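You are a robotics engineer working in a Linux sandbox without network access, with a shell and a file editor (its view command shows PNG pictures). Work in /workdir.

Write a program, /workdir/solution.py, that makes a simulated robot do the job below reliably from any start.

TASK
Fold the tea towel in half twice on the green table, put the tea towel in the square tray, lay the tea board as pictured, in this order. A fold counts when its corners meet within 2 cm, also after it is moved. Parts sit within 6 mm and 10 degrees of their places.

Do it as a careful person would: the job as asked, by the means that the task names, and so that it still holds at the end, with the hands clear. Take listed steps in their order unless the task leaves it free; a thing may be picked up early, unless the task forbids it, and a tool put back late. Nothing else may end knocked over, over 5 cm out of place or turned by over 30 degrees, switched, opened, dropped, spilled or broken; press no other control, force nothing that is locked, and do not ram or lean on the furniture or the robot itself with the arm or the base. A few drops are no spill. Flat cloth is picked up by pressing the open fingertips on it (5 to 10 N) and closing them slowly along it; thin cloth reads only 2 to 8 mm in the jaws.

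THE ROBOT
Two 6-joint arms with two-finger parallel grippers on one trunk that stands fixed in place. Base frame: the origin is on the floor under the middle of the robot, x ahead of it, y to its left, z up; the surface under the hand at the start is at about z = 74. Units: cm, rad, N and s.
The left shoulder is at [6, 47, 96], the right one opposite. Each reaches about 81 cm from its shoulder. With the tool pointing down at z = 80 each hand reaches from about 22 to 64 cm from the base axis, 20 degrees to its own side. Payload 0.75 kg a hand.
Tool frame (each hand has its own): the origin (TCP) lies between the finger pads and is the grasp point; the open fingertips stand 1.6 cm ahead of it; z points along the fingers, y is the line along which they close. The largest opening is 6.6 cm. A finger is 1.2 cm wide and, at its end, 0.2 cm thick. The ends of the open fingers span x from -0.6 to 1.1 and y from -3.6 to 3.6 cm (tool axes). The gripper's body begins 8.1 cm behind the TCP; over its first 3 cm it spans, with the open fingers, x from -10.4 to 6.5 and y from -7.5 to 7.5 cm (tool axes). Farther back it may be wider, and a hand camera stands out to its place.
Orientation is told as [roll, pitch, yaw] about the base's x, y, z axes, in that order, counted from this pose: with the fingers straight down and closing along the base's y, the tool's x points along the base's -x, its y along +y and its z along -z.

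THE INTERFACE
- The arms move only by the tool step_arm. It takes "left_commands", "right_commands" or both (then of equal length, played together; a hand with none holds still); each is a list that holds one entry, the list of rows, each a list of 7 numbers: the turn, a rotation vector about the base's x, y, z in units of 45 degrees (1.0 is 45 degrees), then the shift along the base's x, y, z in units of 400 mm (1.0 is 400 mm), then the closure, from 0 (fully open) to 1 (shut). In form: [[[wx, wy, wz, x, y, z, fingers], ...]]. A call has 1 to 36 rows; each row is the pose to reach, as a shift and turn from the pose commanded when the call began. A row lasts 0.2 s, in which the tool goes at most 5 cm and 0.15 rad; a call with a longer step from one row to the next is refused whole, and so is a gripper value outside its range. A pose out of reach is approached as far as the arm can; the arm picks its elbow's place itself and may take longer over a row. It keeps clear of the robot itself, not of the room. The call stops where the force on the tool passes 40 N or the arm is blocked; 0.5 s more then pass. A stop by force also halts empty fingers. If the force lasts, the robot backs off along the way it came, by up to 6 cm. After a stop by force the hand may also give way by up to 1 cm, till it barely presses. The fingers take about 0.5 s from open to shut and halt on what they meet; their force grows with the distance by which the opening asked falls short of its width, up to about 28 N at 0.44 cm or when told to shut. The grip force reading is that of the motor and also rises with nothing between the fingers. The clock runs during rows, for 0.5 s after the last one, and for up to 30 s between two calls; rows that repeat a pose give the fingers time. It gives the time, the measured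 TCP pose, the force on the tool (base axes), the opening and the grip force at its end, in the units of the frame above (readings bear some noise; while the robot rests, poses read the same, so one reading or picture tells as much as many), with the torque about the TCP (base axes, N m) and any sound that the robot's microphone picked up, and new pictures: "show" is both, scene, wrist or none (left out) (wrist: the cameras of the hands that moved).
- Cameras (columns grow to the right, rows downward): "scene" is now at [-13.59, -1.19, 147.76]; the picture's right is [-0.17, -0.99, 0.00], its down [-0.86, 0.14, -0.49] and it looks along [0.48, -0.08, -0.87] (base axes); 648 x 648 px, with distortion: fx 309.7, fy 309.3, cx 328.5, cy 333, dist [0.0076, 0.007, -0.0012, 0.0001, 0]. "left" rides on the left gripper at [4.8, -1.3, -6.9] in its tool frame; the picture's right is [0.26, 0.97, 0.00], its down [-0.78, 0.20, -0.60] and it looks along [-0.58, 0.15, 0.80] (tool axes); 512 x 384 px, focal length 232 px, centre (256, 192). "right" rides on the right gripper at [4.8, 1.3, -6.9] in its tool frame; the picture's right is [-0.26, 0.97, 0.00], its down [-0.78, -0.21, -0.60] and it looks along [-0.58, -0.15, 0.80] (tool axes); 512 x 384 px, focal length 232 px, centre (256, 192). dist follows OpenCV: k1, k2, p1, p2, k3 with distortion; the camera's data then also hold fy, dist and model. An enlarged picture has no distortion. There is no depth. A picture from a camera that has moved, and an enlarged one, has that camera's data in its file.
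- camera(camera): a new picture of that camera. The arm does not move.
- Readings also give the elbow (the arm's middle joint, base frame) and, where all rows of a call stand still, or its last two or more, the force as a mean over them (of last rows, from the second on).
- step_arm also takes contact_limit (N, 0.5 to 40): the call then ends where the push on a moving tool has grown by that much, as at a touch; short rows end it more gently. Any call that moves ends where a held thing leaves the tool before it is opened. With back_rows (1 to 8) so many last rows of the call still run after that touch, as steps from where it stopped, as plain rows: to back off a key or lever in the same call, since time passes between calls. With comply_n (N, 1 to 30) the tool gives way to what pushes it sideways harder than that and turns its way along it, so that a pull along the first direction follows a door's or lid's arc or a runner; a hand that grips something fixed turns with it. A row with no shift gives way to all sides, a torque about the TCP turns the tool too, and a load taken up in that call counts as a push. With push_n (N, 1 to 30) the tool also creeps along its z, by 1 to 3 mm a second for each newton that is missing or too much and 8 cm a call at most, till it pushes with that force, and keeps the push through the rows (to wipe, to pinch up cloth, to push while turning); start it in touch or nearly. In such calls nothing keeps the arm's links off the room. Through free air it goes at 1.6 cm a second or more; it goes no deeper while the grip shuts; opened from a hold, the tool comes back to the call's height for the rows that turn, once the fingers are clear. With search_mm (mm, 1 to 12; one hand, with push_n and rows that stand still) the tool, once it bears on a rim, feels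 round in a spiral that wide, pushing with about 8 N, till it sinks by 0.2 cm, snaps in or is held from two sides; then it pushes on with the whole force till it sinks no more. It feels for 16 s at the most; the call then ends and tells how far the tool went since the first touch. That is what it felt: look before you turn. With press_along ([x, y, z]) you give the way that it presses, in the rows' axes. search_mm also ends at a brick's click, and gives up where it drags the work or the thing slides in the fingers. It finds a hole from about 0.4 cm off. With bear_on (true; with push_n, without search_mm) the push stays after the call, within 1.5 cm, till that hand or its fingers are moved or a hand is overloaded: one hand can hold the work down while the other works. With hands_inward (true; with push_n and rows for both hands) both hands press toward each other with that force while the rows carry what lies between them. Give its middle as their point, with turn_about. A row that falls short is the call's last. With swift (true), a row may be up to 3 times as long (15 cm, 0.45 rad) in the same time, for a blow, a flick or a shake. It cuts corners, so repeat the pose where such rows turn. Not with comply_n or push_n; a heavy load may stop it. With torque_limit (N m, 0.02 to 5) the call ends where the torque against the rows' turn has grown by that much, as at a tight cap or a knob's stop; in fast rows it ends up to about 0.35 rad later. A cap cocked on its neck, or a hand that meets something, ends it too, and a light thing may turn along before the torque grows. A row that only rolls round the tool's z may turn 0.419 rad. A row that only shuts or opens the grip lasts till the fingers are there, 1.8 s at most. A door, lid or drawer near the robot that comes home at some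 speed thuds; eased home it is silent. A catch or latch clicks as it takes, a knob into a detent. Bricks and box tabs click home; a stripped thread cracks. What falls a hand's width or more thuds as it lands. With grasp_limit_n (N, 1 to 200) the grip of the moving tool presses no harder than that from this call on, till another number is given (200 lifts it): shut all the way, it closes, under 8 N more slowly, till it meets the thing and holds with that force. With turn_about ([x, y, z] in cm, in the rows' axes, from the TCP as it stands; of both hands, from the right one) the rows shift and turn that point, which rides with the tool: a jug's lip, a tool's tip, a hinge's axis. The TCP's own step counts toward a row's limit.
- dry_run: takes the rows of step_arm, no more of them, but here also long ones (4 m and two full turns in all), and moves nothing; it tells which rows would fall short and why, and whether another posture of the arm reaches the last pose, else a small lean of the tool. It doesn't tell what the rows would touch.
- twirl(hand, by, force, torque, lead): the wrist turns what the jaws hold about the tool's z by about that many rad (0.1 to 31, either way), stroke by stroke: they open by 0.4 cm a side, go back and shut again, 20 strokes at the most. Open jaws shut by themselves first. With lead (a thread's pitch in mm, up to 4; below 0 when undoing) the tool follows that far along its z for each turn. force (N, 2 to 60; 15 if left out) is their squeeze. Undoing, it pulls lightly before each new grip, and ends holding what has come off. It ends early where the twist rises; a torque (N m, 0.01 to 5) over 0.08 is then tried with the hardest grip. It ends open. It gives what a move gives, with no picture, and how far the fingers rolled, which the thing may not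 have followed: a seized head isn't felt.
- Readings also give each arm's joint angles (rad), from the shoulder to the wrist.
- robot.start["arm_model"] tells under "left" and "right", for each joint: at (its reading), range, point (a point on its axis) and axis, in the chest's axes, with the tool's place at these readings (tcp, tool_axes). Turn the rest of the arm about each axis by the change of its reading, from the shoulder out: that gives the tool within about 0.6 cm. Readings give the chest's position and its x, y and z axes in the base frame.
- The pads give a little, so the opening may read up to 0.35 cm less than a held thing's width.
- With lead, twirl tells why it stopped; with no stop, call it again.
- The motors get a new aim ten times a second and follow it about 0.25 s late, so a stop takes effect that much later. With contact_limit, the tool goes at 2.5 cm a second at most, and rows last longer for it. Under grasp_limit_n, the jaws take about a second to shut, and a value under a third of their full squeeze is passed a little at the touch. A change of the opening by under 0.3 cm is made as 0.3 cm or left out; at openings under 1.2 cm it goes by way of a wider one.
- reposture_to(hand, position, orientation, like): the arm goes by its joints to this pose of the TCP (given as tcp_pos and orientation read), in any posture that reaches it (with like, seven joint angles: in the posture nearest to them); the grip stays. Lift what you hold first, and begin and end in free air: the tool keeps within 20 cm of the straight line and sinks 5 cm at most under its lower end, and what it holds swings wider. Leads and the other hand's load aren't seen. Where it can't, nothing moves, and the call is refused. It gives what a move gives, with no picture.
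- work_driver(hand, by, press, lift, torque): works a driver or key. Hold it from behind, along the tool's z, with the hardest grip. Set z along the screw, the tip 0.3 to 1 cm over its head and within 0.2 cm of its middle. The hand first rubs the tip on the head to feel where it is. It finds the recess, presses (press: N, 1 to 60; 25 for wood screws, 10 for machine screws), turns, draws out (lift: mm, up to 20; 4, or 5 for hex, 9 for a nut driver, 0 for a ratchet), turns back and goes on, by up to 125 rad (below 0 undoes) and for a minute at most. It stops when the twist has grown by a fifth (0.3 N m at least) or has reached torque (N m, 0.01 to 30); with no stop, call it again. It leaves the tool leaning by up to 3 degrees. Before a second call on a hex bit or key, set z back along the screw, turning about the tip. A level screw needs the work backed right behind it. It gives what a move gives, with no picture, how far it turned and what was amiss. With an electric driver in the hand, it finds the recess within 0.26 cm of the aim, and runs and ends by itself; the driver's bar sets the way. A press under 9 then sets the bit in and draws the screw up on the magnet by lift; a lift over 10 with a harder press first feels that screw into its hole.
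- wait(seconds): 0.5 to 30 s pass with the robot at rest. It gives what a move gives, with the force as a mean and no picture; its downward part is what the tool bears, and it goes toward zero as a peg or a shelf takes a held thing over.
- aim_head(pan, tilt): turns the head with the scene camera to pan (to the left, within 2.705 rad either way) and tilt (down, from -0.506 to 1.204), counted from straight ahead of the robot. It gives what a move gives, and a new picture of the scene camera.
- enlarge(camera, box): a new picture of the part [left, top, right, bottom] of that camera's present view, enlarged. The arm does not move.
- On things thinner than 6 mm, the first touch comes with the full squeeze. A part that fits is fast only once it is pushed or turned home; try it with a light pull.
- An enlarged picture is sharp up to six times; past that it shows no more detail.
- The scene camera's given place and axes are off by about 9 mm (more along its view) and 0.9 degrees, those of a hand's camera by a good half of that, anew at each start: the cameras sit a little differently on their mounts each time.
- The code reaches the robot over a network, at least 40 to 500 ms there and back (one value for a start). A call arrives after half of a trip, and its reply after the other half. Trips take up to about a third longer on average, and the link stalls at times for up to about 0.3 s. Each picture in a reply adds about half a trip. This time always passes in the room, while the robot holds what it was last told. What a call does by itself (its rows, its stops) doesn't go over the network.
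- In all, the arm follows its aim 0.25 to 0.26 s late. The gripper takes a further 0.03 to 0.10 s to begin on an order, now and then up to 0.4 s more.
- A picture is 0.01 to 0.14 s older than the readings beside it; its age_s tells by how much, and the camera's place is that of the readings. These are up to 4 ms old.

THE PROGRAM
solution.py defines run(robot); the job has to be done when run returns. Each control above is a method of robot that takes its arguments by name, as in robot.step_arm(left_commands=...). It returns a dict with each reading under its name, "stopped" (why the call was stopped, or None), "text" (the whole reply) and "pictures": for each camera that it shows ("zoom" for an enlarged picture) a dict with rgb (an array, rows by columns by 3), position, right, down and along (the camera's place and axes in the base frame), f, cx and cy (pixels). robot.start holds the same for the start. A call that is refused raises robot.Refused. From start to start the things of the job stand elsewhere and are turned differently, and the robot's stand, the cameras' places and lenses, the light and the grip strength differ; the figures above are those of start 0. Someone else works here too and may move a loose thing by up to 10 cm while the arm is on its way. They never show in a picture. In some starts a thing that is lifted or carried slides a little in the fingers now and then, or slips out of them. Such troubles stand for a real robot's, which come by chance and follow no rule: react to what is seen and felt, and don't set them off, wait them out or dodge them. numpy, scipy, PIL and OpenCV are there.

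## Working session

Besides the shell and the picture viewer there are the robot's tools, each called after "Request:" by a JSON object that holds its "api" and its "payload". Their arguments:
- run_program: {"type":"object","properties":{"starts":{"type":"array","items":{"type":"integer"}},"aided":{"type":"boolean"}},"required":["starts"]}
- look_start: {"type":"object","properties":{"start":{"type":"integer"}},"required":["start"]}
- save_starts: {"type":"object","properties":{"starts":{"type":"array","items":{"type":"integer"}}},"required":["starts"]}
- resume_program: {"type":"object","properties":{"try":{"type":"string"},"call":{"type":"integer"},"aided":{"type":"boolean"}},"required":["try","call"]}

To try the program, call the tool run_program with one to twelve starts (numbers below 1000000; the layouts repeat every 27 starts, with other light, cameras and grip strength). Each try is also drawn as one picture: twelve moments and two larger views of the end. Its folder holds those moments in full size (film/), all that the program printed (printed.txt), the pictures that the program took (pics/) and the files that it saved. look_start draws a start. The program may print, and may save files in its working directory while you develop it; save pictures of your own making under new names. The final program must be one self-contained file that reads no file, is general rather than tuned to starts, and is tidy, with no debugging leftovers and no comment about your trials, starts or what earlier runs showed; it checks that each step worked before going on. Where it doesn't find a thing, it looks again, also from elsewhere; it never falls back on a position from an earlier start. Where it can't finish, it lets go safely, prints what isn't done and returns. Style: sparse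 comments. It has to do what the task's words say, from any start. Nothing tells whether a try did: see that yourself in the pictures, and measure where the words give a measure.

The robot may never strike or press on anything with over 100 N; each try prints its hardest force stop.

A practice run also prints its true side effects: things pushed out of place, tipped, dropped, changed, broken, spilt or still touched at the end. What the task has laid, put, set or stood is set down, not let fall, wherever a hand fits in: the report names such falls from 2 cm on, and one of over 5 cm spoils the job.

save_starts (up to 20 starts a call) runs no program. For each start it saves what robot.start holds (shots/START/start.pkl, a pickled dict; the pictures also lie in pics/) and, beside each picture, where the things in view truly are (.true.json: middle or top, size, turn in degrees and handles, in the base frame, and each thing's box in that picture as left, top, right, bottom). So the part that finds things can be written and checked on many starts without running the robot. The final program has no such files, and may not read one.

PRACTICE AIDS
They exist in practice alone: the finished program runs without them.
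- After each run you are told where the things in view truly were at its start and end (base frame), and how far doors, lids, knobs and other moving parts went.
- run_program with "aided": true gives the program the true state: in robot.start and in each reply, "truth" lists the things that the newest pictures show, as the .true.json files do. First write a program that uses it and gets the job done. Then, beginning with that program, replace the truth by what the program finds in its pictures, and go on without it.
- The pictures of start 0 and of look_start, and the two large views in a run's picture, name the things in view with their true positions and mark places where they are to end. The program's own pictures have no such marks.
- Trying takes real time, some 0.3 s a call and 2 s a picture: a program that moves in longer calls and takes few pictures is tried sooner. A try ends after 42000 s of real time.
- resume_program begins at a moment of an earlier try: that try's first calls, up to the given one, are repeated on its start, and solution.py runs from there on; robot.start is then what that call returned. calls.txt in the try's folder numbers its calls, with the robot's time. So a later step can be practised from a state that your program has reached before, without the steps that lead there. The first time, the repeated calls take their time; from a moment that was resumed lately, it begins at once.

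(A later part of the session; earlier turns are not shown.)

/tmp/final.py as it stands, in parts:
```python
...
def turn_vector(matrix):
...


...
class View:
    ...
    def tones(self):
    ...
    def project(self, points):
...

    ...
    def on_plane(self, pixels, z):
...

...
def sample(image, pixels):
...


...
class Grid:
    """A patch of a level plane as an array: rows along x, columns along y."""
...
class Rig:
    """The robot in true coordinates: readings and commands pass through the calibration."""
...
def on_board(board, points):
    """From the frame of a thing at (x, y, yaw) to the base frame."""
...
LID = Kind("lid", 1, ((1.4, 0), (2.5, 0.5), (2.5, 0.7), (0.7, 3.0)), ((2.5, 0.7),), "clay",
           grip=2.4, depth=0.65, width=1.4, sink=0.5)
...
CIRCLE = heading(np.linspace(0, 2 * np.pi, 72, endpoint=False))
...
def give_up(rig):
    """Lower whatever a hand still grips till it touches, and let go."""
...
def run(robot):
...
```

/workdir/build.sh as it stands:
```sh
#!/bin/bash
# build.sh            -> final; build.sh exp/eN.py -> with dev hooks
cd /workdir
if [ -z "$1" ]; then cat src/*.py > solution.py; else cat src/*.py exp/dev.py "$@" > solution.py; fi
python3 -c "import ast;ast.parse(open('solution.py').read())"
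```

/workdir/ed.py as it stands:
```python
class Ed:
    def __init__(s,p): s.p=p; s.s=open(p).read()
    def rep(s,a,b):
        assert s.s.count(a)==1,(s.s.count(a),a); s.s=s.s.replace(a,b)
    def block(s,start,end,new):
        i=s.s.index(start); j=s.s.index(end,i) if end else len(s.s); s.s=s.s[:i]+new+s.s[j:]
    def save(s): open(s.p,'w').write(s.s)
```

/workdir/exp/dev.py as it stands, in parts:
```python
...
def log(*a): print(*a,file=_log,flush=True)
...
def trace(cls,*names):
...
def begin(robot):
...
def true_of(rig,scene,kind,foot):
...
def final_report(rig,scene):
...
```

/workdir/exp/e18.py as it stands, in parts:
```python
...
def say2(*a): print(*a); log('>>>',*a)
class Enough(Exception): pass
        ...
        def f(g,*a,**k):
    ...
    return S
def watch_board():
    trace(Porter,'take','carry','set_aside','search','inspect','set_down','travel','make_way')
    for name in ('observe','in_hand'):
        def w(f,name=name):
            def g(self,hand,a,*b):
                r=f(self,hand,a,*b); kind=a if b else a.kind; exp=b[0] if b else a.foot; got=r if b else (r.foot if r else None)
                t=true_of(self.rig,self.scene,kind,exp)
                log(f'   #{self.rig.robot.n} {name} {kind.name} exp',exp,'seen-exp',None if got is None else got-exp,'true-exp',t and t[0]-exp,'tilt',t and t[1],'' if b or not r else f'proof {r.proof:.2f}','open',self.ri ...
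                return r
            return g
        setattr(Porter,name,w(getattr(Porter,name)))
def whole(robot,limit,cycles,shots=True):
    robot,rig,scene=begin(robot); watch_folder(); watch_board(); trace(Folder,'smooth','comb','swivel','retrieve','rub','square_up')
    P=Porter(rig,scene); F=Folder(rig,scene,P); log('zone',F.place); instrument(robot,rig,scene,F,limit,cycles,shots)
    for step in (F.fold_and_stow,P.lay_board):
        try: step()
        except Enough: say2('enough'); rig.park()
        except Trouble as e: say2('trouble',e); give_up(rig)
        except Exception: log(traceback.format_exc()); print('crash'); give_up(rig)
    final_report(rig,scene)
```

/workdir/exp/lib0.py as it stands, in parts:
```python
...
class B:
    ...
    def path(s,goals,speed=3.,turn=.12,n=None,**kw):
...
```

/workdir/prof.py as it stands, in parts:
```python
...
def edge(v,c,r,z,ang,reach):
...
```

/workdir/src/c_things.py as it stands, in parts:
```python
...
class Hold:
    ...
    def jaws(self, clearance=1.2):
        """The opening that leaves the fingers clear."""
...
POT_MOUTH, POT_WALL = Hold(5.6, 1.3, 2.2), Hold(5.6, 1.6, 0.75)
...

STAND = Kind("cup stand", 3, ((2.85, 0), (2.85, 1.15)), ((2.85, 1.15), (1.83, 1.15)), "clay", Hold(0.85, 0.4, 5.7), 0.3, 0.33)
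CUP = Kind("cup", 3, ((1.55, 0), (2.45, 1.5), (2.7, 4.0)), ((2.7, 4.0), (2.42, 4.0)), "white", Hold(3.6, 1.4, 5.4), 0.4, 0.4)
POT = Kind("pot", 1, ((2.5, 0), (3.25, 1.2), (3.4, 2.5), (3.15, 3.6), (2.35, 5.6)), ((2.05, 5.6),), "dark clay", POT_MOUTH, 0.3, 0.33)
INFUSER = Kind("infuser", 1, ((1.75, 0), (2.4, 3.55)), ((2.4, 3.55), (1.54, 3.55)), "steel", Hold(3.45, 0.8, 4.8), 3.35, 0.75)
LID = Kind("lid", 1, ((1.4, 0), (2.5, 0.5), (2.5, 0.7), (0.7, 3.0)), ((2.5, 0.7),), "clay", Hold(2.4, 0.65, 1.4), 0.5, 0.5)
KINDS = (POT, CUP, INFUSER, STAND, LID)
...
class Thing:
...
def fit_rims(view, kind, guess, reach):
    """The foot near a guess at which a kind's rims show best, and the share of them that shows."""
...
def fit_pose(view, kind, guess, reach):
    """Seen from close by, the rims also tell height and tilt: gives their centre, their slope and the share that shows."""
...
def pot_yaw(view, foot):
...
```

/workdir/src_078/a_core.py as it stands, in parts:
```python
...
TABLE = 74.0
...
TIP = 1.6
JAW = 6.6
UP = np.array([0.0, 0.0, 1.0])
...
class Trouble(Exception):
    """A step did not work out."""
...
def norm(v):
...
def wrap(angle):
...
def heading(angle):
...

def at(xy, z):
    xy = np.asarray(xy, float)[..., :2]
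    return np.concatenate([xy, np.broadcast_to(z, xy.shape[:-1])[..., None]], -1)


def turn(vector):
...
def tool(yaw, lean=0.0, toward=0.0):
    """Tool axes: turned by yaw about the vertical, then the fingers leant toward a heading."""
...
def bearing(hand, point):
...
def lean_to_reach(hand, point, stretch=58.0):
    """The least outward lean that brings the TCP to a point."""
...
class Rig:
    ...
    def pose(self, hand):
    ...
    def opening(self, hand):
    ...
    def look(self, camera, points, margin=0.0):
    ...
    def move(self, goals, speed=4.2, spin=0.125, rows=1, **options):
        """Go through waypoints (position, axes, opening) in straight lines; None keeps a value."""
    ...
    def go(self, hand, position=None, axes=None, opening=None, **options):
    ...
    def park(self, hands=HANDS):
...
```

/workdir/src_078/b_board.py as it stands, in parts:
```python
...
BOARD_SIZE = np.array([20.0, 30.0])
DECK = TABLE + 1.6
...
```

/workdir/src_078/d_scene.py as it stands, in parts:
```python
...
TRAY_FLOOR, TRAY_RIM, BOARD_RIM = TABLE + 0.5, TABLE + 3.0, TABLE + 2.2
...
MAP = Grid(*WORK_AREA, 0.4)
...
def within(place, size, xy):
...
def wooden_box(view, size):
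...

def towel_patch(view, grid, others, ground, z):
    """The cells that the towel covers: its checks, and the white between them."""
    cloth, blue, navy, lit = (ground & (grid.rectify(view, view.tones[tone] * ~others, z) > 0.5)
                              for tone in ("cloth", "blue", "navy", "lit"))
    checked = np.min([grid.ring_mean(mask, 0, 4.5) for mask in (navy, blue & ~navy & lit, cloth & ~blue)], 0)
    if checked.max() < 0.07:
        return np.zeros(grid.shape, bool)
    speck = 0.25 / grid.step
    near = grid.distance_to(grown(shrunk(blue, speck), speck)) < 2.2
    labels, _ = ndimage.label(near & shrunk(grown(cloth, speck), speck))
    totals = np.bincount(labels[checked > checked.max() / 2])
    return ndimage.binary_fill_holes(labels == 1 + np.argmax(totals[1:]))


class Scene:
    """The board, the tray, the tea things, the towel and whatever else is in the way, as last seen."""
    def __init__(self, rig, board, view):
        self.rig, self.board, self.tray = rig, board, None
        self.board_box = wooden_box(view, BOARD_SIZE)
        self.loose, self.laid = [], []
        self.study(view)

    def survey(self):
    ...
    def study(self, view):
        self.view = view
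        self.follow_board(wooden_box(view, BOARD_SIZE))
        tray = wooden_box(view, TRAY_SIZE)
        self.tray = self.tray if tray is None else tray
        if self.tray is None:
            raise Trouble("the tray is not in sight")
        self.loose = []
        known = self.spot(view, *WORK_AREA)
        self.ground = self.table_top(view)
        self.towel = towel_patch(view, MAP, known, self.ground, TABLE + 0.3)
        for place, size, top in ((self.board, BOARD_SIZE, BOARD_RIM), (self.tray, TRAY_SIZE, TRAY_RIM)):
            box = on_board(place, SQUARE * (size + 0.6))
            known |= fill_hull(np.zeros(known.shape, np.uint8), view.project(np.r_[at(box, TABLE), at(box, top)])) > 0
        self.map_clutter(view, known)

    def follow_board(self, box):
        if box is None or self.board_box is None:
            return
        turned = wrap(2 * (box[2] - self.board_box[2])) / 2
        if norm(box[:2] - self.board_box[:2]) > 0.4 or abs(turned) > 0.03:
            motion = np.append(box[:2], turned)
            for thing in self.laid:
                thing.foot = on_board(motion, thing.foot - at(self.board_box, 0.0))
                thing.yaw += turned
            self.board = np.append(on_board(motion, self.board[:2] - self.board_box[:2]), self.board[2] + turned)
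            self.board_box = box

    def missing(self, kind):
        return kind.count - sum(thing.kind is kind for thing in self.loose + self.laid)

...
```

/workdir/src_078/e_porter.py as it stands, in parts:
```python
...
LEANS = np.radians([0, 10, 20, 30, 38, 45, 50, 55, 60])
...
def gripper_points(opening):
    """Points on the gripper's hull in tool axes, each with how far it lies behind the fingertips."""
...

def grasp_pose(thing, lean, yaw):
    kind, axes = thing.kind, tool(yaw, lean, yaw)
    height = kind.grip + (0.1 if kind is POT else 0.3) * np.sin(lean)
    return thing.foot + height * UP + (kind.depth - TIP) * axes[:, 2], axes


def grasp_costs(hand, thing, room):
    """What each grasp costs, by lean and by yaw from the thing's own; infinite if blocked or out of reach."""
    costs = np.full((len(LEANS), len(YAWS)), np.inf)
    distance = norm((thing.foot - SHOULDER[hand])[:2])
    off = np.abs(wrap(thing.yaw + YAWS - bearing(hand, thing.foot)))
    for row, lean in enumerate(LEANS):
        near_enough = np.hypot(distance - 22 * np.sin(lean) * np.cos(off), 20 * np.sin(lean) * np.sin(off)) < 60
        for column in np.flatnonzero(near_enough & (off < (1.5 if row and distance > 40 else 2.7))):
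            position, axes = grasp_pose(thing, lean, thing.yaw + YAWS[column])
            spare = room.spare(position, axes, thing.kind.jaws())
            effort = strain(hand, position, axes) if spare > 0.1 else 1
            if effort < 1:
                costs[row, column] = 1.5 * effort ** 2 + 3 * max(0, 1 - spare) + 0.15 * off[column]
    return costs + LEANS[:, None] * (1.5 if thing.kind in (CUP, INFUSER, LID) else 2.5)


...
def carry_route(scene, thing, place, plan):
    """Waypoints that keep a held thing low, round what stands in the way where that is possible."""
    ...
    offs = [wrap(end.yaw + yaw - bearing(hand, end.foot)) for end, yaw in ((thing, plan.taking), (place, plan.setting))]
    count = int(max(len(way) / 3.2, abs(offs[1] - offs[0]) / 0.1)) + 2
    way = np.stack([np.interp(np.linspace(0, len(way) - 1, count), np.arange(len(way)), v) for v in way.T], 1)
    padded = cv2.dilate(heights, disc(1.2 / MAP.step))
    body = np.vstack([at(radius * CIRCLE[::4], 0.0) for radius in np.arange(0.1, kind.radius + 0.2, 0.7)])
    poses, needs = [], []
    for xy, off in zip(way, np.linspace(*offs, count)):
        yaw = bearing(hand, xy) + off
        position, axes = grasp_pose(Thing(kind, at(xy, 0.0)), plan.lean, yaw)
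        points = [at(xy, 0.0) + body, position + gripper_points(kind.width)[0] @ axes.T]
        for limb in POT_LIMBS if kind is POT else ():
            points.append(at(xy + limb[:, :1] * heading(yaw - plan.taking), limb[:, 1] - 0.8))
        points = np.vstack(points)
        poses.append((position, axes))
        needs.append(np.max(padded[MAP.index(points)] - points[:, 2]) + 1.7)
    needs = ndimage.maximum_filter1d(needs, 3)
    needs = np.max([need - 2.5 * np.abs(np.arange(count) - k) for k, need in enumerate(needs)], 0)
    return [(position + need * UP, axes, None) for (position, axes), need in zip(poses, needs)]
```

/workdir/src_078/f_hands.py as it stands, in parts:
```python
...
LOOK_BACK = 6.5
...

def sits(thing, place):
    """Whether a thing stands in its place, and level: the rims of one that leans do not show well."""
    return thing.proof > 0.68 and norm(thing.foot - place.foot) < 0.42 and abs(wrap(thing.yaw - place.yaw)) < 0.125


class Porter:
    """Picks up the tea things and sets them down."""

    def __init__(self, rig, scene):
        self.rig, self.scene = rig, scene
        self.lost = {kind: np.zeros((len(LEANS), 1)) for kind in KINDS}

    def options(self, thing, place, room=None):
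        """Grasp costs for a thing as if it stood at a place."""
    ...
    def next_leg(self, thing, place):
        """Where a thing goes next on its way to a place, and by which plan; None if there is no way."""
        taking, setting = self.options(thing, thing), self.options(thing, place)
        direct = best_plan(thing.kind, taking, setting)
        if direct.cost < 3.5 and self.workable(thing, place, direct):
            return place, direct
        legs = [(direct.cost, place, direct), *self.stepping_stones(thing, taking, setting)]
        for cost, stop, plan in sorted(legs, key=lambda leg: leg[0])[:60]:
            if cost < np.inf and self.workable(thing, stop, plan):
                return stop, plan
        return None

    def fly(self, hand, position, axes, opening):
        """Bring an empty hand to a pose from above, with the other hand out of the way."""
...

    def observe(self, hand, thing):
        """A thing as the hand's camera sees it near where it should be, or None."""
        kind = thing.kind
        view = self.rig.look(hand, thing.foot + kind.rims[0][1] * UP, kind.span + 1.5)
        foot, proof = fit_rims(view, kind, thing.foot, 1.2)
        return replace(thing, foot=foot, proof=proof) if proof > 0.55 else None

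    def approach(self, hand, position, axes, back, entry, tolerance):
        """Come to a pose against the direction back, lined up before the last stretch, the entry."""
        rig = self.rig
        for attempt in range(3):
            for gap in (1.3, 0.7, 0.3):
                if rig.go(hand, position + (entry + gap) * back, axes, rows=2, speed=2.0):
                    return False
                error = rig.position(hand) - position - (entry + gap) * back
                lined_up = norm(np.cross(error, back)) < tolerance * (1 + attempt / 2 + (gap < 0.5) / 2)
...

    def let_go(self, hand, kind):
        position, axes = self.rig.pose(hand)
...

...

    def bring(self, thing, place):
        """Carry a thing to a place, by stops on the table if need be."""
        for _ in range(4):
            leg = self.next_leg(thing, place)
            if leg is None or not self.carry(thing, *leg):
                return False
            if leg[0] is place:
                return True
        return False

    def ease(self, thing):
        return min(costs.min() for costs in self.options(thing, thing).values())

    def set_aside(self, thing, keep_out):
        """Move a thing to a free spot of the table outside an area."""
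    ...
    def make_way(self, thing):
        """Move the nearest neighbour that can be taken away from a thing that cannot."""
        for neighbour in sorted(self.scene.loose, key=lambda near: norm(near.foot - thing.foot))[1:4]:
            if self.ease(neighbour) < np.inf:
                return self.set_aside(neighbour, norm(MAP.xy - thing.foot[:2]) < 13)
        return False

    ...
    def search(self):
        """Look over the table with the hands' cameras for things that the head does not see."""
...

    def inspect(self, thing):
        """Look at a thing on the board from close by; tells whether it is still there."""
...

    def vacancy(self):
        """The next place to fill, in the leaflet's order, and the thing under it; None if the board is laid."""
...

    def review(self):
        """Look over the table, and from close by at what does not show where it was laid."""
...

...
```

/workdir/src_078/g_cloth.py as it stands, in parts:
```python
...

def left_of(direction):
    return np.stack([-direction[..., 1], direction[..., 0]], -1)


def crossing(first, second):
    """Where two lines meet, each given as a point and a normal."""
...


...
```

```bash
cd /workdir; sed -i 's/^for r in \[((2.08.*$/for r in [((2.05,5.6),(2.25,5.6)),((2.04,5.6),(2.22,5.6)),((2.03,5.6),(2.26,5.6)),((2.05,5.6),(2.28,5.6))]: test(POT,r)/; /LID,r/d; /^test(STAND/d' tp3.py; python3 tp3.py
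```

```text
pot ((2.05, 5.6), (2.25, 5.6)) observe 14 med [ 0.07 -0.04 -0.2   1.86  0.9 ] mad [0.11 0.18 0.09 0.9  0.07] 
pot ((2.05, 5.6), (2.25, 5.6)) in_hand 14 med [-0.01  0.11  0.12  1.69  0.51] mad [0.04 0.1  0.09 0.75 0.03] [ 0.32  0.03  0.04  0.16  0.21  0.43  0.09 -0.02  0.1   0.02  0.14 -0.03  0.15  0.42]
pot ((2.04, 5.6), (2.22, 5.6)) observe 14 med [ 0.08 -0.06 -0.17  1.02  0.92] mad [0.15 0.21 0.14 0.45 0.04] 
pot ((2.04, 5.6), (2.22, 5.6)) in_hand 14 med [-0.04  0.05  0.18  0.92  0.53] mad [0.09 0.12 0.04 0.7  0.03] [ 0.15  0.14  0.2   0.21  0.41  0.49  0.18  0.07  0.19 -0.07  0.15  0.03  0.2   0.55]
pot ((2.03, 5.6), (2.26, 5.6)) observe 14 med [-0.18 -0.08  0.16  2.18  0.87] mad [0.16 0.15 0.2  0.99 0.06] 
pot ((2.03, 5.6), (2.26, 5.6)) in_hand 14 med [-0.06  0.07  0.11  2.35  0.49] mad [0.07 0.14 0.12 0.95 0.03] [ 0.34  0.03  0.09  0.26  0.26  0.42  0.1  -0.04  0.05  0.05  0.13 -0.12  0.17  0.58]
pot ((2.05, 5.6), (2.28, 5.6)) observe 14 med [-0.11 -0.06  0.07  2.15  0.87] mad [0.18 0.16 0.21 0.8  0.05] 
pot ((2.05, 5.6), (2.28, 5.6)) in_hand 14 med [-0.03  0.09  0.06  2.31  0.49] mad [0.07 0.14 0.11 0.77 0.02] [ 0.36 -0.01  0.    0.21  0.2   0.39  0.01 -0.11  0.02  0.02  0.09 -0.16  0.13  0.55]
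```

```bash
cd /workdir; grep -h "FINAL" runs/078_start{40,34,38,45}/log.txt runs/013_start0/log.txt | grep -v "cup" | cut -c1-120; grep -h "observe lid" runs/078_start*/log.txt | grep " 80\.\| 81\." | cut -c1-140; grep -h "FINAL" runs/078_start*/log.txt | grep "cup" | awk '{for(i=1;i<=NF;i++) if($i=="off") printf "%s ",$(i+1)}'
```

```text
FINAL small clay pot [ 0.15 -0.17] off 0.23 [75.6, 81.2] tilt 0 yaw 0.0
FINAL steel infuser [ 0.03 -0.25] off 0.25 [77.8, 81.3] tilt 0 yaw 
FINAL clay lid [ 0.11 -0.37] off 0.38 [80.6, 83.6] tilt 0 yaw 
FINAL small clay pot [0.33 0.13] off 0.36 [75.6, 81.2] tilt 0 yaw 0.0
FINAL steel infuser [0.03 0.11] off 0.12 [77.8, 81.3] tilt 0 yaw 
FINAL clay lid [0.04 0.01] off 0.04 [80.6, 83.6] tilt 0 yaw 
FINAL small clay pot [ 0.3 -0.1] off 0.32 [75.6, 81.2] tilt 0 yaw -1.0
FINAL steel infuser [ 0.  -0.2] off 0.20 [77.8, 81.3] tilt 0 yaw 
FINAL clay lid [ 0.1 -0.1] off 0.14 [80.6, 83.6] tilt 0 yaw 
FINAL small clay pot [0.07 0.06] off 0.09 [75.6, 81.2] tilt 0 yaw 0.0
FINAL steel infuser [-0.32  0.01] off 0.32 [77.8, 81.3] tilt 0 yaw 
FINAL clay lid [-0.31 -0.08] off 0.32 [80.6, 83.7] tilt 0 yaw 
FINAL small clay pot [ 0.1  -0.19] off 0.21 [75.6, 81.2] tilt 0 yaw -6.0
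FINAL steel infuser [ 0.01 -0.08] off 0.08 [77.8, 81.3] tilt 0 yaw 
FINAL clay lid [ 0.01 -0.08] off 0.08 [80.6, 83.6] tilt 0 yaw 
   #503 observe lid exp [ 37.85 -22.59  80.65] seen-exp [0.   0.12 0.  ] true-exp [-0.02 -0.05 -0.05] tilt 0 proof 0.74 open 3.76
   #444 observe lid exp [ 51.01 -40.57  80.65] seen-exp [ 0.16 -0.04  0.  ] true-exp [ 0.16 -0.13 -0.05] tilt 0 proof 0.83 open 3.81
   #541 observe lid exp [ 51.16 -30.02  80.65] seen-exp [0.08 0.12 0.  ] true-exp [-0.1  -0.01 -0.05] tilt 0 proof 0.60 open 3.78
   #543 observe lid exp [ 51.24 -29.9   80.65] seen-exp [-0.16 -0.16  0.  ] true-exp [-0.18 -0.13 -0.05] tilt 0 proof 0.78 open 3.78
   #572 observe lid exp [ 50.8  -30.18  80.65] seen-exp [-0.08 -0.12  0.  ] true-exp [-0.14 -0.05 -0.05] tilt 0 proof 0.60 open 3.81
   #574 observe lid exp [ 50.72 -30.3   80.65] seen-exp [0. 0. 0.] true-exp [-0.06  0.07 -0.05] tilt 0 proof 0.74 open 3.81
   #603 observe lid exp [ 50.84 -30.22  80.65] seen-exp [-0.04 -0.08  0.  ] true-exp [-0.18 -0.01 -0.05] tilt 0 proof 0.69 open 3.75
   #482 observe lid exp [ 51.75 -43.9   80.65] seen-exp [0.12 0.   0.  ] true-exp [-0.   -0.07 -0.05] tilt 0 proof 0.61 open 3.76
   #484 observe lid exp [ 51.87 -43.9   80.65] seen-exp [0. 0. 0.] true-exp [-0.12 -0.07 -0.05] tilt 0 proof 0.75 open 3.76
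   #515 observe lid exp [ 51.59 -43.94  80.65] seen-exp [ 0.   -0.04  0.  ] true-exp [-0.04 -0.03 -0.05] tilt 0 proof 0.72 open 3.76
   #423 observe lid exp [ 50.43 -43.02  80.65] seen-exp [0.16 0.04 0.  ] true-exp [ 0.1   0.11 -0.05] tilt 0 proof 0.72 open 3.84
0.10 0.01 0.06 0.06 0.19 0.19 0.11 0.09 0.17 0.17 0.04 0.15 0.17 0.32 0.27 0.03 0.35 0.35 0.10 0.14 0.22 0.10 0.10 0.36 0.02 0.21 0.09 0.13 0.10 0.05 0.20 0.32 0.14 0.32 0.22 0.22 0.45 0.41 0.30 0.22 0.14 0.22 0.16 0.42 0.10 0.16 0.22 0.18 0.30 0.32 0.10 0.32 0.22 0.32 0.00 0.00 0.14 0.40 0.00 0.20 0.14 72.62 0.10 0.36 0.22 72.27 0.18 0.09 0.16 0.14 0.17 0.20 
```

```bash
cd /workdir; cat > /tmp/p2.py <<'EOF'
import sys; sys.path.insert(0,'/workdir')
from ed import Ed
e=Ed('/workdir/src/c_things.py')
e.rep('((2.85, 1.15), (1.83, 1.15))','((2.86, 1.15), (1.83, 1.15))')
e.rep('((2.05, 5.6),), "dark clay"','((2.05, 5.6), (2.26, 5.6)), "dark clay"')
e.rep('((2.5, 0.7),), "clay"','((2.54, 0.72),), "clay"')
e.save()

e=Ed('/workdir/src/e_porter.py')
e.block('def grasp_pose','def grasp_costs','''def grasp_pose(thing, lean, yaw):
    hold, axes = thing.kind.hold(lean), tool(yaw, lean, yaw)
    point = at([0, 0], hold.height + (0.1 if thing.kind is POT else 0.3) * np.sin(lean))
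    if hold is POT_WALL:
        side = 1 if np.sin(yaw - thing.yaw) > 0 else -1
        axes = turn(0.36 * side * at(heading(yaw), 0.0)) @ axes
        point = at(2.1 * side * left_of(heading(yaw)) - 0.5 * np.sin(lean) * heading(yaw), hold.height)
    return thing.foot + point + (hold.depth - TIP) * axes[:, 2], axes


''')
e.rep('thing.kind.jaws())','thing.kind.hold(lean).jaws())')
e.rep('''        position, axes = grasp_pose(Thing(kind, at(xy, 0.0)), plan.lean, yaw)
        points = [at(xy, 0.0) + body, position + gripper_points(kind.width)[0] @ axes.T]''','''        position, axes = grasp_pose(Thing(kind, at(xy, 0.0), yaw - plan.taking), plan.lean, yaw)
        points = [at(xy, 0.0) + body, position + gripper_points(kind.hold(plan.lean).width)[0] @ axes.T]''')
e.save()

e=Ed('/workdir/src/g_cloth.py')
e.block('def left_of','def crossing','')
e.save()
e=Ed('/workdir/src/a_core.py')
e.rep('def at(xy, z):','''def left_of(direction):
    return np.stack([-direction[..., 1], direction[..., 0]], -1)


def at(xy, z):''')
e.save()

e=Ed('/workdir/src/f_hands.py')
e.block('def sits','class Porter','''def sits(thing, place):
    return (norm(thing.foot - place.foot) < thing.kind.play and thing.tilt < 0.06
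            and abs(wrap(thing.yaw - place.yaw)) < 0.125)


''')
e.rep('''        taking, setting = self.options(thing, thing), self.options(thing, place)
''','''        taking = self.options(thing, thing)
        setting = {hand: costs + 3.5 * (LEANS[:, None] > 0.45) for hand, costs in self.options(thing, place).items()}
''')
e.block('    def observe','    def approach','''    def observe(self, hand, thing):
        """A thing as the hand's camera sees it near where it should be, or None."""
        kind = thing.kind
        view = self.rig.look(hand, thing.foot + kind.to_rim, kind.radius + 2.0)
        foot, proof = fit_rims(view, kind, thing.foot, 1.2)
        centre, slope, better = fit_pose(view, kind, thing.foot, 1.2)
        if better > max(proof + 0.09, 0.7):
            return replace(thing, foot=centre - kind.to_rim, proof=better, tilt=norm(slope))
        return replace(thing, foot=foot, proof=proof, tilt=0.0) if proof > 0.55 else None

''')
e.block('    def let_go','    def bring','''    def let_go(self, hand, hold):
        position, axes = self.rig.pose(hand)
        self.rig.move({hand: [(None, None, hold.jaws(0.6))] * 2 + [
            (position - 2 * axes[:, 2], None, None), (position - LOOK_BACK * axes[:, 2], None, hold.jaws())]}, rows=2)

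    def bears(self, hand, hold):
        """Whether the fingers still meet something."""
        return self.rig.opening(hand) < hold.width + 1.35 if hold is POT_MOUTH else self.rig.opening(hand) > 0.12

    def take(self, thing, plan):
        rig, hand, kind, hold = self.rig, plan.hand, thing.kind, thing.kind.hold(plan.lean)
        yaw = thing.yaw + plan.taking
        position, axes = grasp_pose(thing, plan.lean, yaw)
        self.fly(hand, position - LOOK_BACK * axes[:, 2], axes, hold.jaws())
        seen = self.observe(hand, thing)
        if seen is None:
            return False
        thing.foot = seen.foot
        position, axes = grasp_pose(thing, plan.lean, yaw)
        entry = kind.height - hold.height + hold.depth + kind.radius * np.sin(plan.lean) / 2
        if self.approach(hand, position, axes, -axes[:, 2], entry, 0.2):
            rig.move({hand: [(None, None, hold.width + 1.5 if hold is POT_MOUTH else 0.0)] * 2},
                     grasp_limit_n=200 if kind is POT else 20)
            if self.bears(hand, hold) and -0.75 < rig.opening(hand) - hold.width < (0.9 if kind is POT else 0.45):
                return True
        self.lost[kind][LEANS == plan.lean] += 0.7
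        self.let_go(hand, hold)
        return False

    def in_hand(self, hand, kind, foot):
        """Where a held thing's foot really is, given where it should be, and the turn that would level it."""
        view = self.rig.look(hand, foot + kind.to_rim, kind.rims[0][0] + 1.2)
        centre, slope, proof = fit_pose(view, kind, foot, 0.7)
        level = turn(at(left_of(slope), 0.0) * (norm(slope) > (0.05 if proof > 0.75 else 0.09)))
        return (centre - level.T @ kind.to_rim, level) if proof > 0.38 else (foot, np.eye(3))

    def travel(self, hand, hold, route):
        """Follow a route with a thing in the hand, on from where a stop comes; tells whether the thing got through."""
        for _ in range(3):
            stopped = self.rig.move({hand: route[:1] + route}, speed=3.4)
            if not stopped or not self.bears(hand, hold):
                break
            route = route[np.argmin([norm(position - self.rig.position(hand)) for position, _, _ in route]):]
        return not stopped and self.bears(hand, hold)

    def set_down(self, hand, place, hold, axes, offset):
        """See how a held thing sits in the fingers and lower it into its place."""
        rig, kind = self.rig, place.kind
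        seated = place.foot[2] > TABLE
        entry, drop = kind.sink * seated, 0.6 * (kind is INFUSER and seated)
        for attempt in range(3):
            if attempt:
                rig.go(hand, place.foot + (entry + 2.2) * UP - axes @ offset, axes)
            position, held = rig.pose(hand)
            foot, level = self.in_hand(hand, kind, position + held @ offset)
            offset, axes = held.T @ (foot - position), level @ held if np.trace(level) < 3 else axes
            if self.approach(hand, place.foot + drop * UP - axes @ offset, axes, UP, entry - drop, 0.12 if seated else 0.6):
                return True
            if not self.bears(hand, hold):
                break
        return False

    def carry(self, thing, place, plan):
        """Take a thing to a place; tells whether it was let go there."""
        rig, hand, kind, hold = self.rig, plan.hand, thing.kind, thing.kind.hold(plan.lean)
        if not self.take(thing, plan):
            return False
        position, axes = rig.pose(hand)
        offset = axes.T @ (thing.foot - position)
        goal, axes = grasp_pose(place, plan.lean, place.yaw + plan.setting)
        offset[1] = axes[:, 1] @ (place.foot - goal)
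        route = carry_route(self.scene, thing, place, plan)
        hover = goal + (kind.sink * (place.foot[2] > TABLE) + 2.2) * UP
        route += [(at(hover, max(hover[2] + 0.8, route[-1][0][2])), None, None), (hover, None, None)]
        arrived = self.travel(hand, hold, route)
        if not (arrived and self.set_down(hand, place, hold, axes, offset)):
            self.lost[kind][LEANS == plan.lean] += 0.7
            if self.bears(hand, hold):
                foot = rig.position(hand) + rig.axes(hand) @ offset
                floor = place.foot[2] if arrived else self.scene.floor(foot)
                rig.go(hand, rig.position(hand) - (foot[2] - floor) * UP, speed=0.5, contact_limit=12)
        self.let_go(hand, hold)
        if arrived:
            thing.foot, thing.yaw = place.foot, place.yaw
        return arrived

    def heading_of(self, pot):
        self.rig.park()
        view = self.rig.look("scene", pot.foot + 3 * UP, 11)
        return pot_yaw(view, fit_rims(view, POT, pot.foot, 0.8)[0])

''')
e.block('    def bring','    def ease','''    def bring(self, thing, place):
        """Carry a thing to a place, by stops on the table if need be."""
        for _ in range(4):
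            leg = self.next_leg(thing, place)
            if leg is None or not self.carry(thing, *leg) or leg[0] is place:
                return
            if thing.kind is POT:
                thing.yaw = self.heading_of(thing)

''')
e.rep('''            if self.ease(neighbour) < np.inf:
''','''            if norm(neighbour.foot - thing.foot) < 13 and self.ease(neighbour) < np.inf:
''')
e.block('    def inspect','    def vacancy','''    def inspect(self, place):
        """What stands at a place on the board, as seen aslant from close by; None if nothing does."""
        top = place.foot + place.kind.height * UP
        toward = bearing("right", top)
        axes = tool(toward, max(0.25, lean_to_reach("right", top + 6 * UP)), toward)
        self.fly("right", top - max(DECK + 11.5 - top[2], 6.5) * axes[:, 2], axes, JAW)
        return self.observe("right", place)

''')
e.block('    def review',None,'''    def recheck(self, thing):
        """Look at a laid thing from close by; it counts as laid no longer if it has left its place."""
        seen = self.inspect(thing)
        if seen is None or seen.tilt > 0.06 or norm(seen.foot - thing.foot) > 0.6:
            self.scene.laid.remove(thing)
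        else:
            thing.foot = at(seen.foot, thing.foot[2])

    def review(self):
        """Look over the table, and from close by at what does not show where it was laid."""
        scene = self.scene
        scene.survey()
        for thing in list(scene.laid):
            if all(norm(above.foot[:2] - thing.foot[:2]) > 1.5 or above.foot[2] <= thing.foot[2] for above in scene.laid):
                foot, proof = fit_rims(scene.view, thing.kind, thing.foot, 0.8)
                if proof < 0.45 or norm(foot - thing.foot) > 0.6:
                    self.recheck(thing)
                    scene.survey()

    def judge(self, place, base):
        """Count what stands at a place as laid, or take it back to the table; tells whether anything stood there."""
        scene, thing = self.scene, self.inspect(place)
        if thing is None:
            return False
        if thing.kind is POT:
            thing.yaw = self.heading_of(thing)
        scene.loose = [near for near in scene.loose if norm((near.foot - thing.foot)[:2]) > 3]
        (scene.laid if sits(thing, place) else scene.loose).append(thing)
        if thing in scene.loose and self.set_aside(thing, within(scene.board, BOARD_SIZE, MAP.xy)) and base is not None:
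            self.recheck(base)
        return True

    def fill(self, place):
        """Bring the handiest thing of its kind to a place, or make way for it."""
        scene = self.scene
        if not any(thing.kind is place.kind for thing in scene.loose):
            self.search()
        choice = [(self.ease(thing) + 0.03 * norm(thing.foot - place.foot), thing)
                  for thing in scene.loose if thing.kind is place.kind]
        cost, thing = min(choice, key=lambda entry: entry[0], default=(np.inf, None))
        if cost < np.inf:
            self.bring(thing, place)
        elif thing is not None:
            self.make_way(thing)

    def lay_board(self):
        """Fill place after place; what does not sit well goes back to the table and is laid anew."""
        for _ in range(26):
            self.review()
            if not self.vacancy():
                return
            place, base = self.vacancy()
            seen = sum(thing.kind is place.kind and thing.foot[2] == TABLE for thing in self.scene.loose)
            unseen = place.kind.count - seen - sum(thing.kind is place.kind for thing in self.scene.laid)
            if not (unseen and self.judge(place, base)):
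                self.fill(place)
                self.judge(place, base)
        raise Trouble(f"a {self.vacancy()[0].kind.name} could not be put in its place")
''')
e.save()
EOF
python3 /tmp/p2.py; grep -n "\.jaws\|kind\.width\|kind\.grip\|kind\.depth\|self\.holds" src/[c-f]*.py; grep -n "rims\[0\]\[1\]" src/*.py
```

```text
src/e_porter.py:56:            spare = room.spare(position, axes, thing.kind.hold(lean).jaws())
src/f_hands.py:121:        self.rig.move({hand: [(None, None, hold.jaws(0.6))] * 2 + [
src/f_hands.py:122:            (position - 2 * axes[:, 2], None, None), (position - LOOK_BACK * axes[:, 2], None, hold.jaws())]}, rows=2)
src/f_hands.py:132:        self.fly(hand, position - LOOK_BACK * axes[:, 2], axes, hold.jaws())
src/c_things.py:44:        return self.rims[0][1] * UP
src/d_scene.py:109:                rim = thing.kind.rims[0][1]
```

```bash
cd /workdir; cat > /tmp/p3.py <<'EOF'
import sys; sys.path.insert(0,'/workdir')
from ed import Ed
e=Ed('/workdir/src/d_scene.py')
e.rep('''        self.board_box = wooden_box(view, BOARD_SIZE)
''','''        self.board_box, self.board_edge = wooden_box(view, BOARD_SIZE), edge_colours(view, board)
''')
e.rep('self.follow_board(wooden_box(view, BOARD_SIZE))','self.follow_board(view)')
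e.block('    def follow_board','    def missing','''    def follow_board(self, view):
        """Move the board and what is laid on it to where its edge looks as it did at first."""
        def misfit(board):
            return np.minimum(norm(edge_colours(view, board) - self.board_edge), 0.4).mean()

        board, box = self.board, wooden_box(view, BOARD_SIZE)
        if box is not None and self.board_box is not None:
            turned = wrap(2 * (box[2] - self.board_box[2])) / 2
            moved = np.append(on_board(np.append(box[:2], turned), board[:2] - self.board_box[:2]), board[2] + turned)
            board = min(board, moved, key=misfit)
        for size in 0.3 * 0.6 ** np.arange(6):
            board = min((board + size * np.array(step) for step in product((0, -1, 1), (0, -1, 1), (0, -0.07, 0.07))), key=misfit)
        if norm((board - self.board) * [1, 1, 12]) > 0.07:
            motion = np.append(board[:2], board[2] - self.board[2])
            for thing in self.laid:
                thing.foot, thing.yaw = on_board(motion, thing.foot - at(self.board, 0.0)), thing.yaw + motion[2]
            self.board, self.board_box = board, box

''')
e.rep('''def towel_patch(''','''def edge_colours(view, board):
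    """The colours of a band along the board's edge."""
    xy = Grid(-BOARD_SIZE / 2 - 0.4, BOARD_SIZE / 2 + 0.4, 0.2).xy
    band = xy[~within(np.zeros(3), BOARD_SIZE - 2.6, xy)]
    return sample(view.levels, view.project(at(on_board(board, band), BOARD_RIM))[None])[0]


def towel_patch(''')
e.rep('''                rim = thing.kind.rims[0][1]
                raised = at(view.on_plane(view.project(thing.foot + rim * UP), DECK + rim), DECK)''','''                rim = thing.kind.to_rim
                raised = at(view.on_plane(view.project(thing.foot + rim), DECK + rim[2]), DECK)''')
e.save()
e=Ed('/workdir/src/f_hands.py')
e.rep('''        choice = [(self.ease(thing) + 0.03 * norm(thing.foot - place.foot), thing)''','''        choice = [(self.ease(thing) + 0.03 * norm(thing.foot - place.foot) - 5 * (thing.foot[2] > TABLE), thing)''')
e.rep('''        foot, proof = fit_rims(view, kind, thing.foot, 1.2)
''','''        if kind is LID and sample(view.tones["clay"], view.project(thing.foot + at(1.9 * CIRCLE, 0.8))[None]).mean() < 0.55:
            return None
        foot, proof = fit_rims(view, kind, thing.foot, 1.2)
''')
e.save()
e=Ed('/workdir/exp/e18.py')
e.block('def watch_board','def whole','''def keep(rig,v,tag,**kw):
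    cv2.imwrite(f'w{rig.robot.n:04d}_{tag}.jpg',v.rgb[...,::-1],[cv2.IMWRITE_JPEG_QUALITY,95]); pickle.dump(dict(f=v.f,centre=v.centre,position=v.position,axes=v.axes,green=v.green,**kw),open(f'w{rig.robot.n:04d}_{tag}.pkl','wb'))
def watch_board():
    trace(Porter,'take','carry','set_aside','search','judge','recheck','make_way')
    for name in ('set_down','travel'):
        def w(f,name=name):
            def g(self,*a):
                r=f(self,*a)
                if not r: log('   FAILED',name)
                return r
            return g
        setattr(Porter,name,w(getattr(Porter,name)))
    lk=Rig.look
    def look(self,*a,**k): self.robot.view=lk(self,*a,**k); return self.robot.view
    Rig.look=look
    for name in ('observe','in_hand'):
        def w(f,name=name):
            def g(self,hand,a,*b):
                r=f(self,hand,a,*b); kind=a if b else a.kind; exp=b[0] if b else a.foot; got=r[0] if b else (r.foot if r else None)
                t=true_of(self.rig,self.scene,kind,exp); keep(self.rig,self.rig.robot.view,name,kind=kind.name,exp=exp,true=t)
                log(f'   #{self.rig.robot.n} {name} {kind.name} exp',exp,'seen-exp',None if got is None else got-exp,'true-exp',t and t[0]-exp,'tilt',t and t[1],'lev %.1f'%np.degrees(norm(turn_vector(r[1]))) if b else '' if not r else f'{np.degrees(r.tilt):.1f} proof {r.proof:.2f}','open',self.rig.opening(hand))
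                return r
            return g
        setattr(Porter,name,w(getattr(Porter,name)))
    fb=Scene.follow_board
    def follow_board(self,view):
        b=self.board; fb(self,view); t=self.rig.robot.truth.get('bamboo tea board')
        if b is not self.board: log('   BOARD moved',self.board-b,'true-mine',t and np.array(t['centre'][:2])-self.rig.robot.gauge-self.board[:2])
    Scene.follow_board=follow_board
def board_only(robot):
    robot,rig,scene=begin(robot); watch_board(); P=Porter(rig,scene)
    try: P.lay_board()
    except Trouble as e: say2('trouble',e); give_up(rig)
    except Exception: log(traceback.format_exc()); print('crash'); give_up(rig)
    final_report(rig,scene); say2('t',robot.t)
''')
e.save()
open('/workdir/exp/r20.py','w').write('def run(robot): board_only(robot)\n')
EOF
python3 /tmp/p3.py; cat src/*.py > /tmp/final.py; python3 names.py /tmp/final.py; cat d13.py dry.py fake.py fz.py | cut -c1-260
```

```text
unused defs ['reaching']
unused globals ['reaching']
unknown attrs []
from fake import *
for s in (3,12):
    S=fake_scene(s); S.towel[:]=False; P=Porter(None,S); P.review=lambda:None; P.search=lambda:None
    def carry(t,p,pl): print(t.kind.name,p.foot,pl.hand); t.foot=p.foot; t.yaw=p.yaw if t.kind is POT else 0.; t.proof=.9; return True
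    P.carry=carry; P.lay_board()
# dry runs of Folder steps on saved states with a teleporting rig
from L import *
import time,sys
from seq import snapcloth
class FakeRig(Rig):
    def __init__(s):
        s.closure={h:0. for h in HANDS}; s.P={h:(PARK[h],tool(bearing(h,PARK[h]))) for h in HANDS}; s.worst=0; s.rows=0
    def pose(s,h): return s.P[h]
    def opening(s,h): return max(0.4,JAW*(1-s.closure[h]))
    def play(s,tracks,**o):
        for h,r in tracks.items():
            s.P[h]=r[-1][:2]; s.closure[h]=r[-1][2]; s.worst=max(s.worst,*(strain(h,p,a) for p,a,_ in r))
        s.rows+=len(r)
def folder(path):
    d=pickle.load(open(path,'rb')); scene=Scene.__new__(Scene); scene.__dict__.update(d['scene']); rig=scene.rig=FakeRig()
    scene.loose,scene.laid=[[Thing(KINDS[k],f,y,p) for k,f,y,p in d[n]] for n in('loose','laid')]
    F=Folder.__new__(Folder); F.rig,F.scene,F.porter=rig,scene,Porter(rig,scene); F.place=d['place']; F.home=F.place-2.3*AHEAD; F.map_room()
    f=os.path.dirname(path)+'/s%03d.png'%(d['n']-1); v,cl=snapcloth(f); F.prepare=lambda *a:cl
    return F,cl,v
def states(run,s): return sorted(glob.glob(f'runs/{run}_start{s}/st*.pkl'),key=lambda p:int(p.split('/st')[-1][:-4]))
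from L import *
from plans import things
import time
KN={'cup stand':STAND,'celadon cup':CUP,'small clay pot':POT,'steel infuser':INFUSER,'clay lid':LID}
def fake_scene(s):
    T=things(s); S=Scene.__new__(Scene); S.loose=[]; S.laid=[]; S.clutter=np.full(MAP.shape,TABLE)
    for t in T:
        n=t['name']; c=t.get('centre',t.get('top')); pl=np.array([c[0],c[1],np.radians(t.get('yaw',0))])
        if n in KN: S.loose.append(Thing(KN[n],at(c,TABLE),pl[2] if 'pot' in n else 0.))
        elif n=='basket': S.tray=pl
        elif 'tea board' in n: S.board=pl
        elif n=='green table': S.ground=within(pl,np.array(t['size'])+[0,2.5],MAP.xy); tab=c
        elif 'towel' in n:
            S.towel=fill_hull(np.zeros(MAP.shape,np.uint8),np.stack(MAP.index(np.array(t['corners']+t['own_corners'])),-1)[:,::-1])>0
    S.clutter[(MAP.xy[...,0]>tab[0]+14)&(MAP.xy[...,1]>tab[1]-44)&(MAP.xy[...,1]<tab[1]-2)]=TABLE+30
    S.clutter[(MAP.xy[...,1]>tab[1]+23)]=TABLE+2
    return S
def goals(b):
    G=[Thing(STAND,at(on_board(b,r),DECK)) for r in STAND_RINGS]; G.sort(key=lambda g:g.foot[1])
    G+=[Thing(CUP,g.foot+.8*UP) for g in G]; p=at(on_board(b,POT_RING),DECK)
    return G+[Thing(POT,p,b[2]),Thing(INFUSER,p+2.25*UP),Thing(LID,p+5.3*UP)]
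if __name__=='__main__':
  for s in range(27):
    t0=time.time(); S=fake_scene(s); S.towel[:]=False; P=Porter(None,S); out=[]
    for g in goals(S.board):
        c=[t for t in S.loose if t.kind is g.kind]
        if not c: out.append('MISSING'); continue
        t=min(c,key=lambda t:norm(t.foot-g.foot)); o=''
        for k in range(4):
            stop,pl=P.next_leg(t,g) or (None,None)
            if stop is None: o+='FAIL'; break
            r=carry_route(S,t,stop,pl); o+=f'{pl.hand[0]}{np.degrees(pl.lean):.0f}({pl.cost:.1f},h{max(x[0][2] for x in r)-grasp_pose(Thing(t.kind,at([0,0],TABLE)),pl.lean,0)[0][2]:.0f},s{max(strain(pl.hand,*x[:2]) for x in r):.1f})'; t.foot,t.yaw=stop.foot,st
            if stop is g: break
        S.loose.remove(t); S.laid.append(t); out.append(g.kind.name[-3:]+':'+o)
    print(s,' '.join(out),round(time.time()-t0),flush=True)
from fake import *
import sys
ims=[]
def vis(S,area,tag,old):
    h=S.heights(); im=np.zeros(MAP.shape+(3,),np.uint8); im[S.ground]=(170,210,170); im[area]=(230,240,200); im[h>TABLE]=np.stack([np.clip(160-(h-TABLE)*25,0,255)]*3,-1)[h>TABLE]
    im=np.ascontiguousarray(im[::-1,::-1]); px=lambda p:(MAP.shape[1]-1-int(MAP.index(p)[1]),MAP.shape[0]-1-int(MAP.index(p)[0]))
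    for t,o in old:
        if norm(t.foot-o)>1: cv2.line(im,px(o),px(t.foot),(255,0,0),1)
    cv2.putText(im,tag,(4,16),0,.5,(255,255,255),1); return im
for s in range(27):
    t0=time.time(); S=fake_scene(s); P=Porter(None,S); S.survey=lambda:None; out=[]
    def carry(t,p,pl): out.append(f'{t.kind.name[-3:]}:{pl.hand[0]}{np.degrees(pl.lean):.0f}({pl.cost:.1f})'); t.foot=p.foot; return True
    P.carry=carry; old=[(t,t.foot.copy()) for t in S.loose]
    c=S.folding_place(); area=within(at(c,0.),FOLDING_SIZE,MAP.xy); P.clear(area)
    left=[t.kind.name for t in S.loose if MAP.distance_to(area)[MAP.index(t.foot)]<t.kind.span-.3]
    print(s,c,out,'LEFT' if left else '',left,round(time.time()-t0),flush=True); ims.append(vis(S,area,str(s),old))
ims.append(0*ims[0]); save('pics/a.png',np.vstack([np.hstack(ims[i:i+4]) for i in range(0,28,4)]))
```

```bash
cd /workdir; python3 - <<'EOF'
from ed import Ed
e=Ed('/workdir/src/a_core.py'); e.block('def reaching','# ----------------------------------------------------------------',''); e.save()
EOF
sed -i 's/o+=f.{pl.hand\[0\]}{np.degrees(pl.lean):.0f}({pl.cost:.1f},h[^;]*;/o+=f"{pl.hand[0]}{np.degrees(pl.lean):.0f}";/' fake.py; time python3 fake.py
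```

```text
0 and:r10 and:l0r0 and:l0r0 cup:r0 cup:l0r0 cup:l0r0 pot:r38r0 ser:r20 lid:r10 4
1 and:r0 and:l0r0 and:l0r0 cup:r0 cup:r10 cup:l0r0 pot:r20 ser:r0 lid:r38r0 4
2 and:r0 and:l0r0 and:l0r0 cup:l0r0 cup:l0r0 cup:l38r0 pot:r20 ser:r0 lid:r30r0 5
3 and:r0 and:l0r0 and:l0r0 cup:l10r0 cup:l0r0 cup:l0r0 pot:r30r0 ser:r0 lid:r20 5
4 and:r10 and:l0r0 and:l0r0 cup:l0r0 cup:l0r0 cup:l30r0 pot:r30r0 ser:r0 lid:r20 5
5 and:r0 and:l0r0 and:l0r0 cup:r0 cup:l0r0 cup:l0r0 pot:r30r0 ser:r20 lid:r0 5
6 and:r10 and:r0 and:l0r0 cup:l30r0 cup:l0r0 cup:l0r0 pot:r30r0 ser:r0 lid:r0 5
7 and:r0 and:r0 and:l0r0 cup:r20 cup:l20r0 cup:l0r0 pot:r30r0 ser:r0 lid:r38r0 5
8 and:r10 and:l0r0 and:l0r0 cup:r0 cup:r0 cup:l20r0 pot:r10 ser:r30r0 lid:r20 4
9 and:r0 and:r0 and:l0r0 cup:r20 cup:l20r0 cup:l0r0 pot:r0 ser:r38r0 lid:r20 4
10 and:r10 and:r20 and:l0r0 cup:r0 cup:r20 cup:l0r0 pot:r0 ser:r38r0 lid:r0 4
11 and:r0 and:l0r0 and:l0r0 cup:r0 cup:r20 cup:l0r0 pot:r0 ser:r0 lid:r0 3
12 and:l0r0 and:l0r0 and:l0r0 cup:r0 cup:l0r0 cup:l0r0 pot:r38r0 ser:r10 lid:r0 5
13 and:r0 and:l0r0 and:l0r0 cup:r0 cup:l0r0 cup:l0r0 pot:r20 ser:l20r0 lid:r30r0 5
14 and:r20 and:l0r0 and:l0r0 cup:l0r0 cup:l0r0 cup:l0r0 pot:r30r0 ser:l38r0 lid:r0 6
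15 and:r10 and:l0r0 and:l0r0 cup:r0 cup:l0r0 cup:l0r0 pot:r20r0 ser:r38r0 lid:r0 5
16 and:l0r0 and:l0r0 and:l0r0 cup:r0 cup:r0 cup:l0r0 pot:r20 ser:r0 lid:r0 4
17 and:l20r0 and:l0r0 and:l0r0 cup:r0 cup:r20 cup:l0r0 pot:r30r0 ser:r20 lid:r0 4
18 and:r0 and:l0r0 and:l10r0 cup:r20 cup:l0r0 cup:l0r0 pot:r20 ser:r0 lid:r0 4
19 and:r0 and:FAIL and:l0r0 cup:r20 cup:l0r0 cup:l0r0 pot:r50r0 ser:r38r0 lid:r0 4
20 and:r20 and:l0r0 and:l0r0 cup:r0 cup:l0r0 cup:l10r0 pot:r45r0 ser:r20 lid:r0 4
21 and:l0r0 and:l0r0 and:l0r0 cup:r10 cup:l0r0 cup:l0r0 pot:r20 ser:r0 lid:r38r0 5
22 and:l0r0 and:l0r0 and:l0r0 cup:r0 cup:r10 cup:l0r0 pot:r10 ser:r0 lid:r10 4
23 and:r0 and:l0r0 and:l0r0 cup:r0 cup:r20 cup:l0r0 pot:r45r0 ser:r38r0 lid:r0 4
24 and:r0 and:r0 and:r10 cup:r20 cup:r10 cup:l0r0 pot:r30r0 ser:r30r0 lid:r20 3
25 and:r0 and:l20r0 and:l0r10 cup:r0 cup:r0 cup:r20 pot:r38r0 ser:r0 lid:r0 3
26 and:r0 and:l0r0 and:l0r0 cup:r0 cup:l10r0 cup:l0r0 pot:r20 ser:r30r0 lid:r45r0 5
real	1m59.373s
user	2m3.053s
sys	0m8.109s
```

```bash
cd /workdir; ./build.sh exp/t3.py exp/e18.py exp/r20.py
```

```text
(no output)
```

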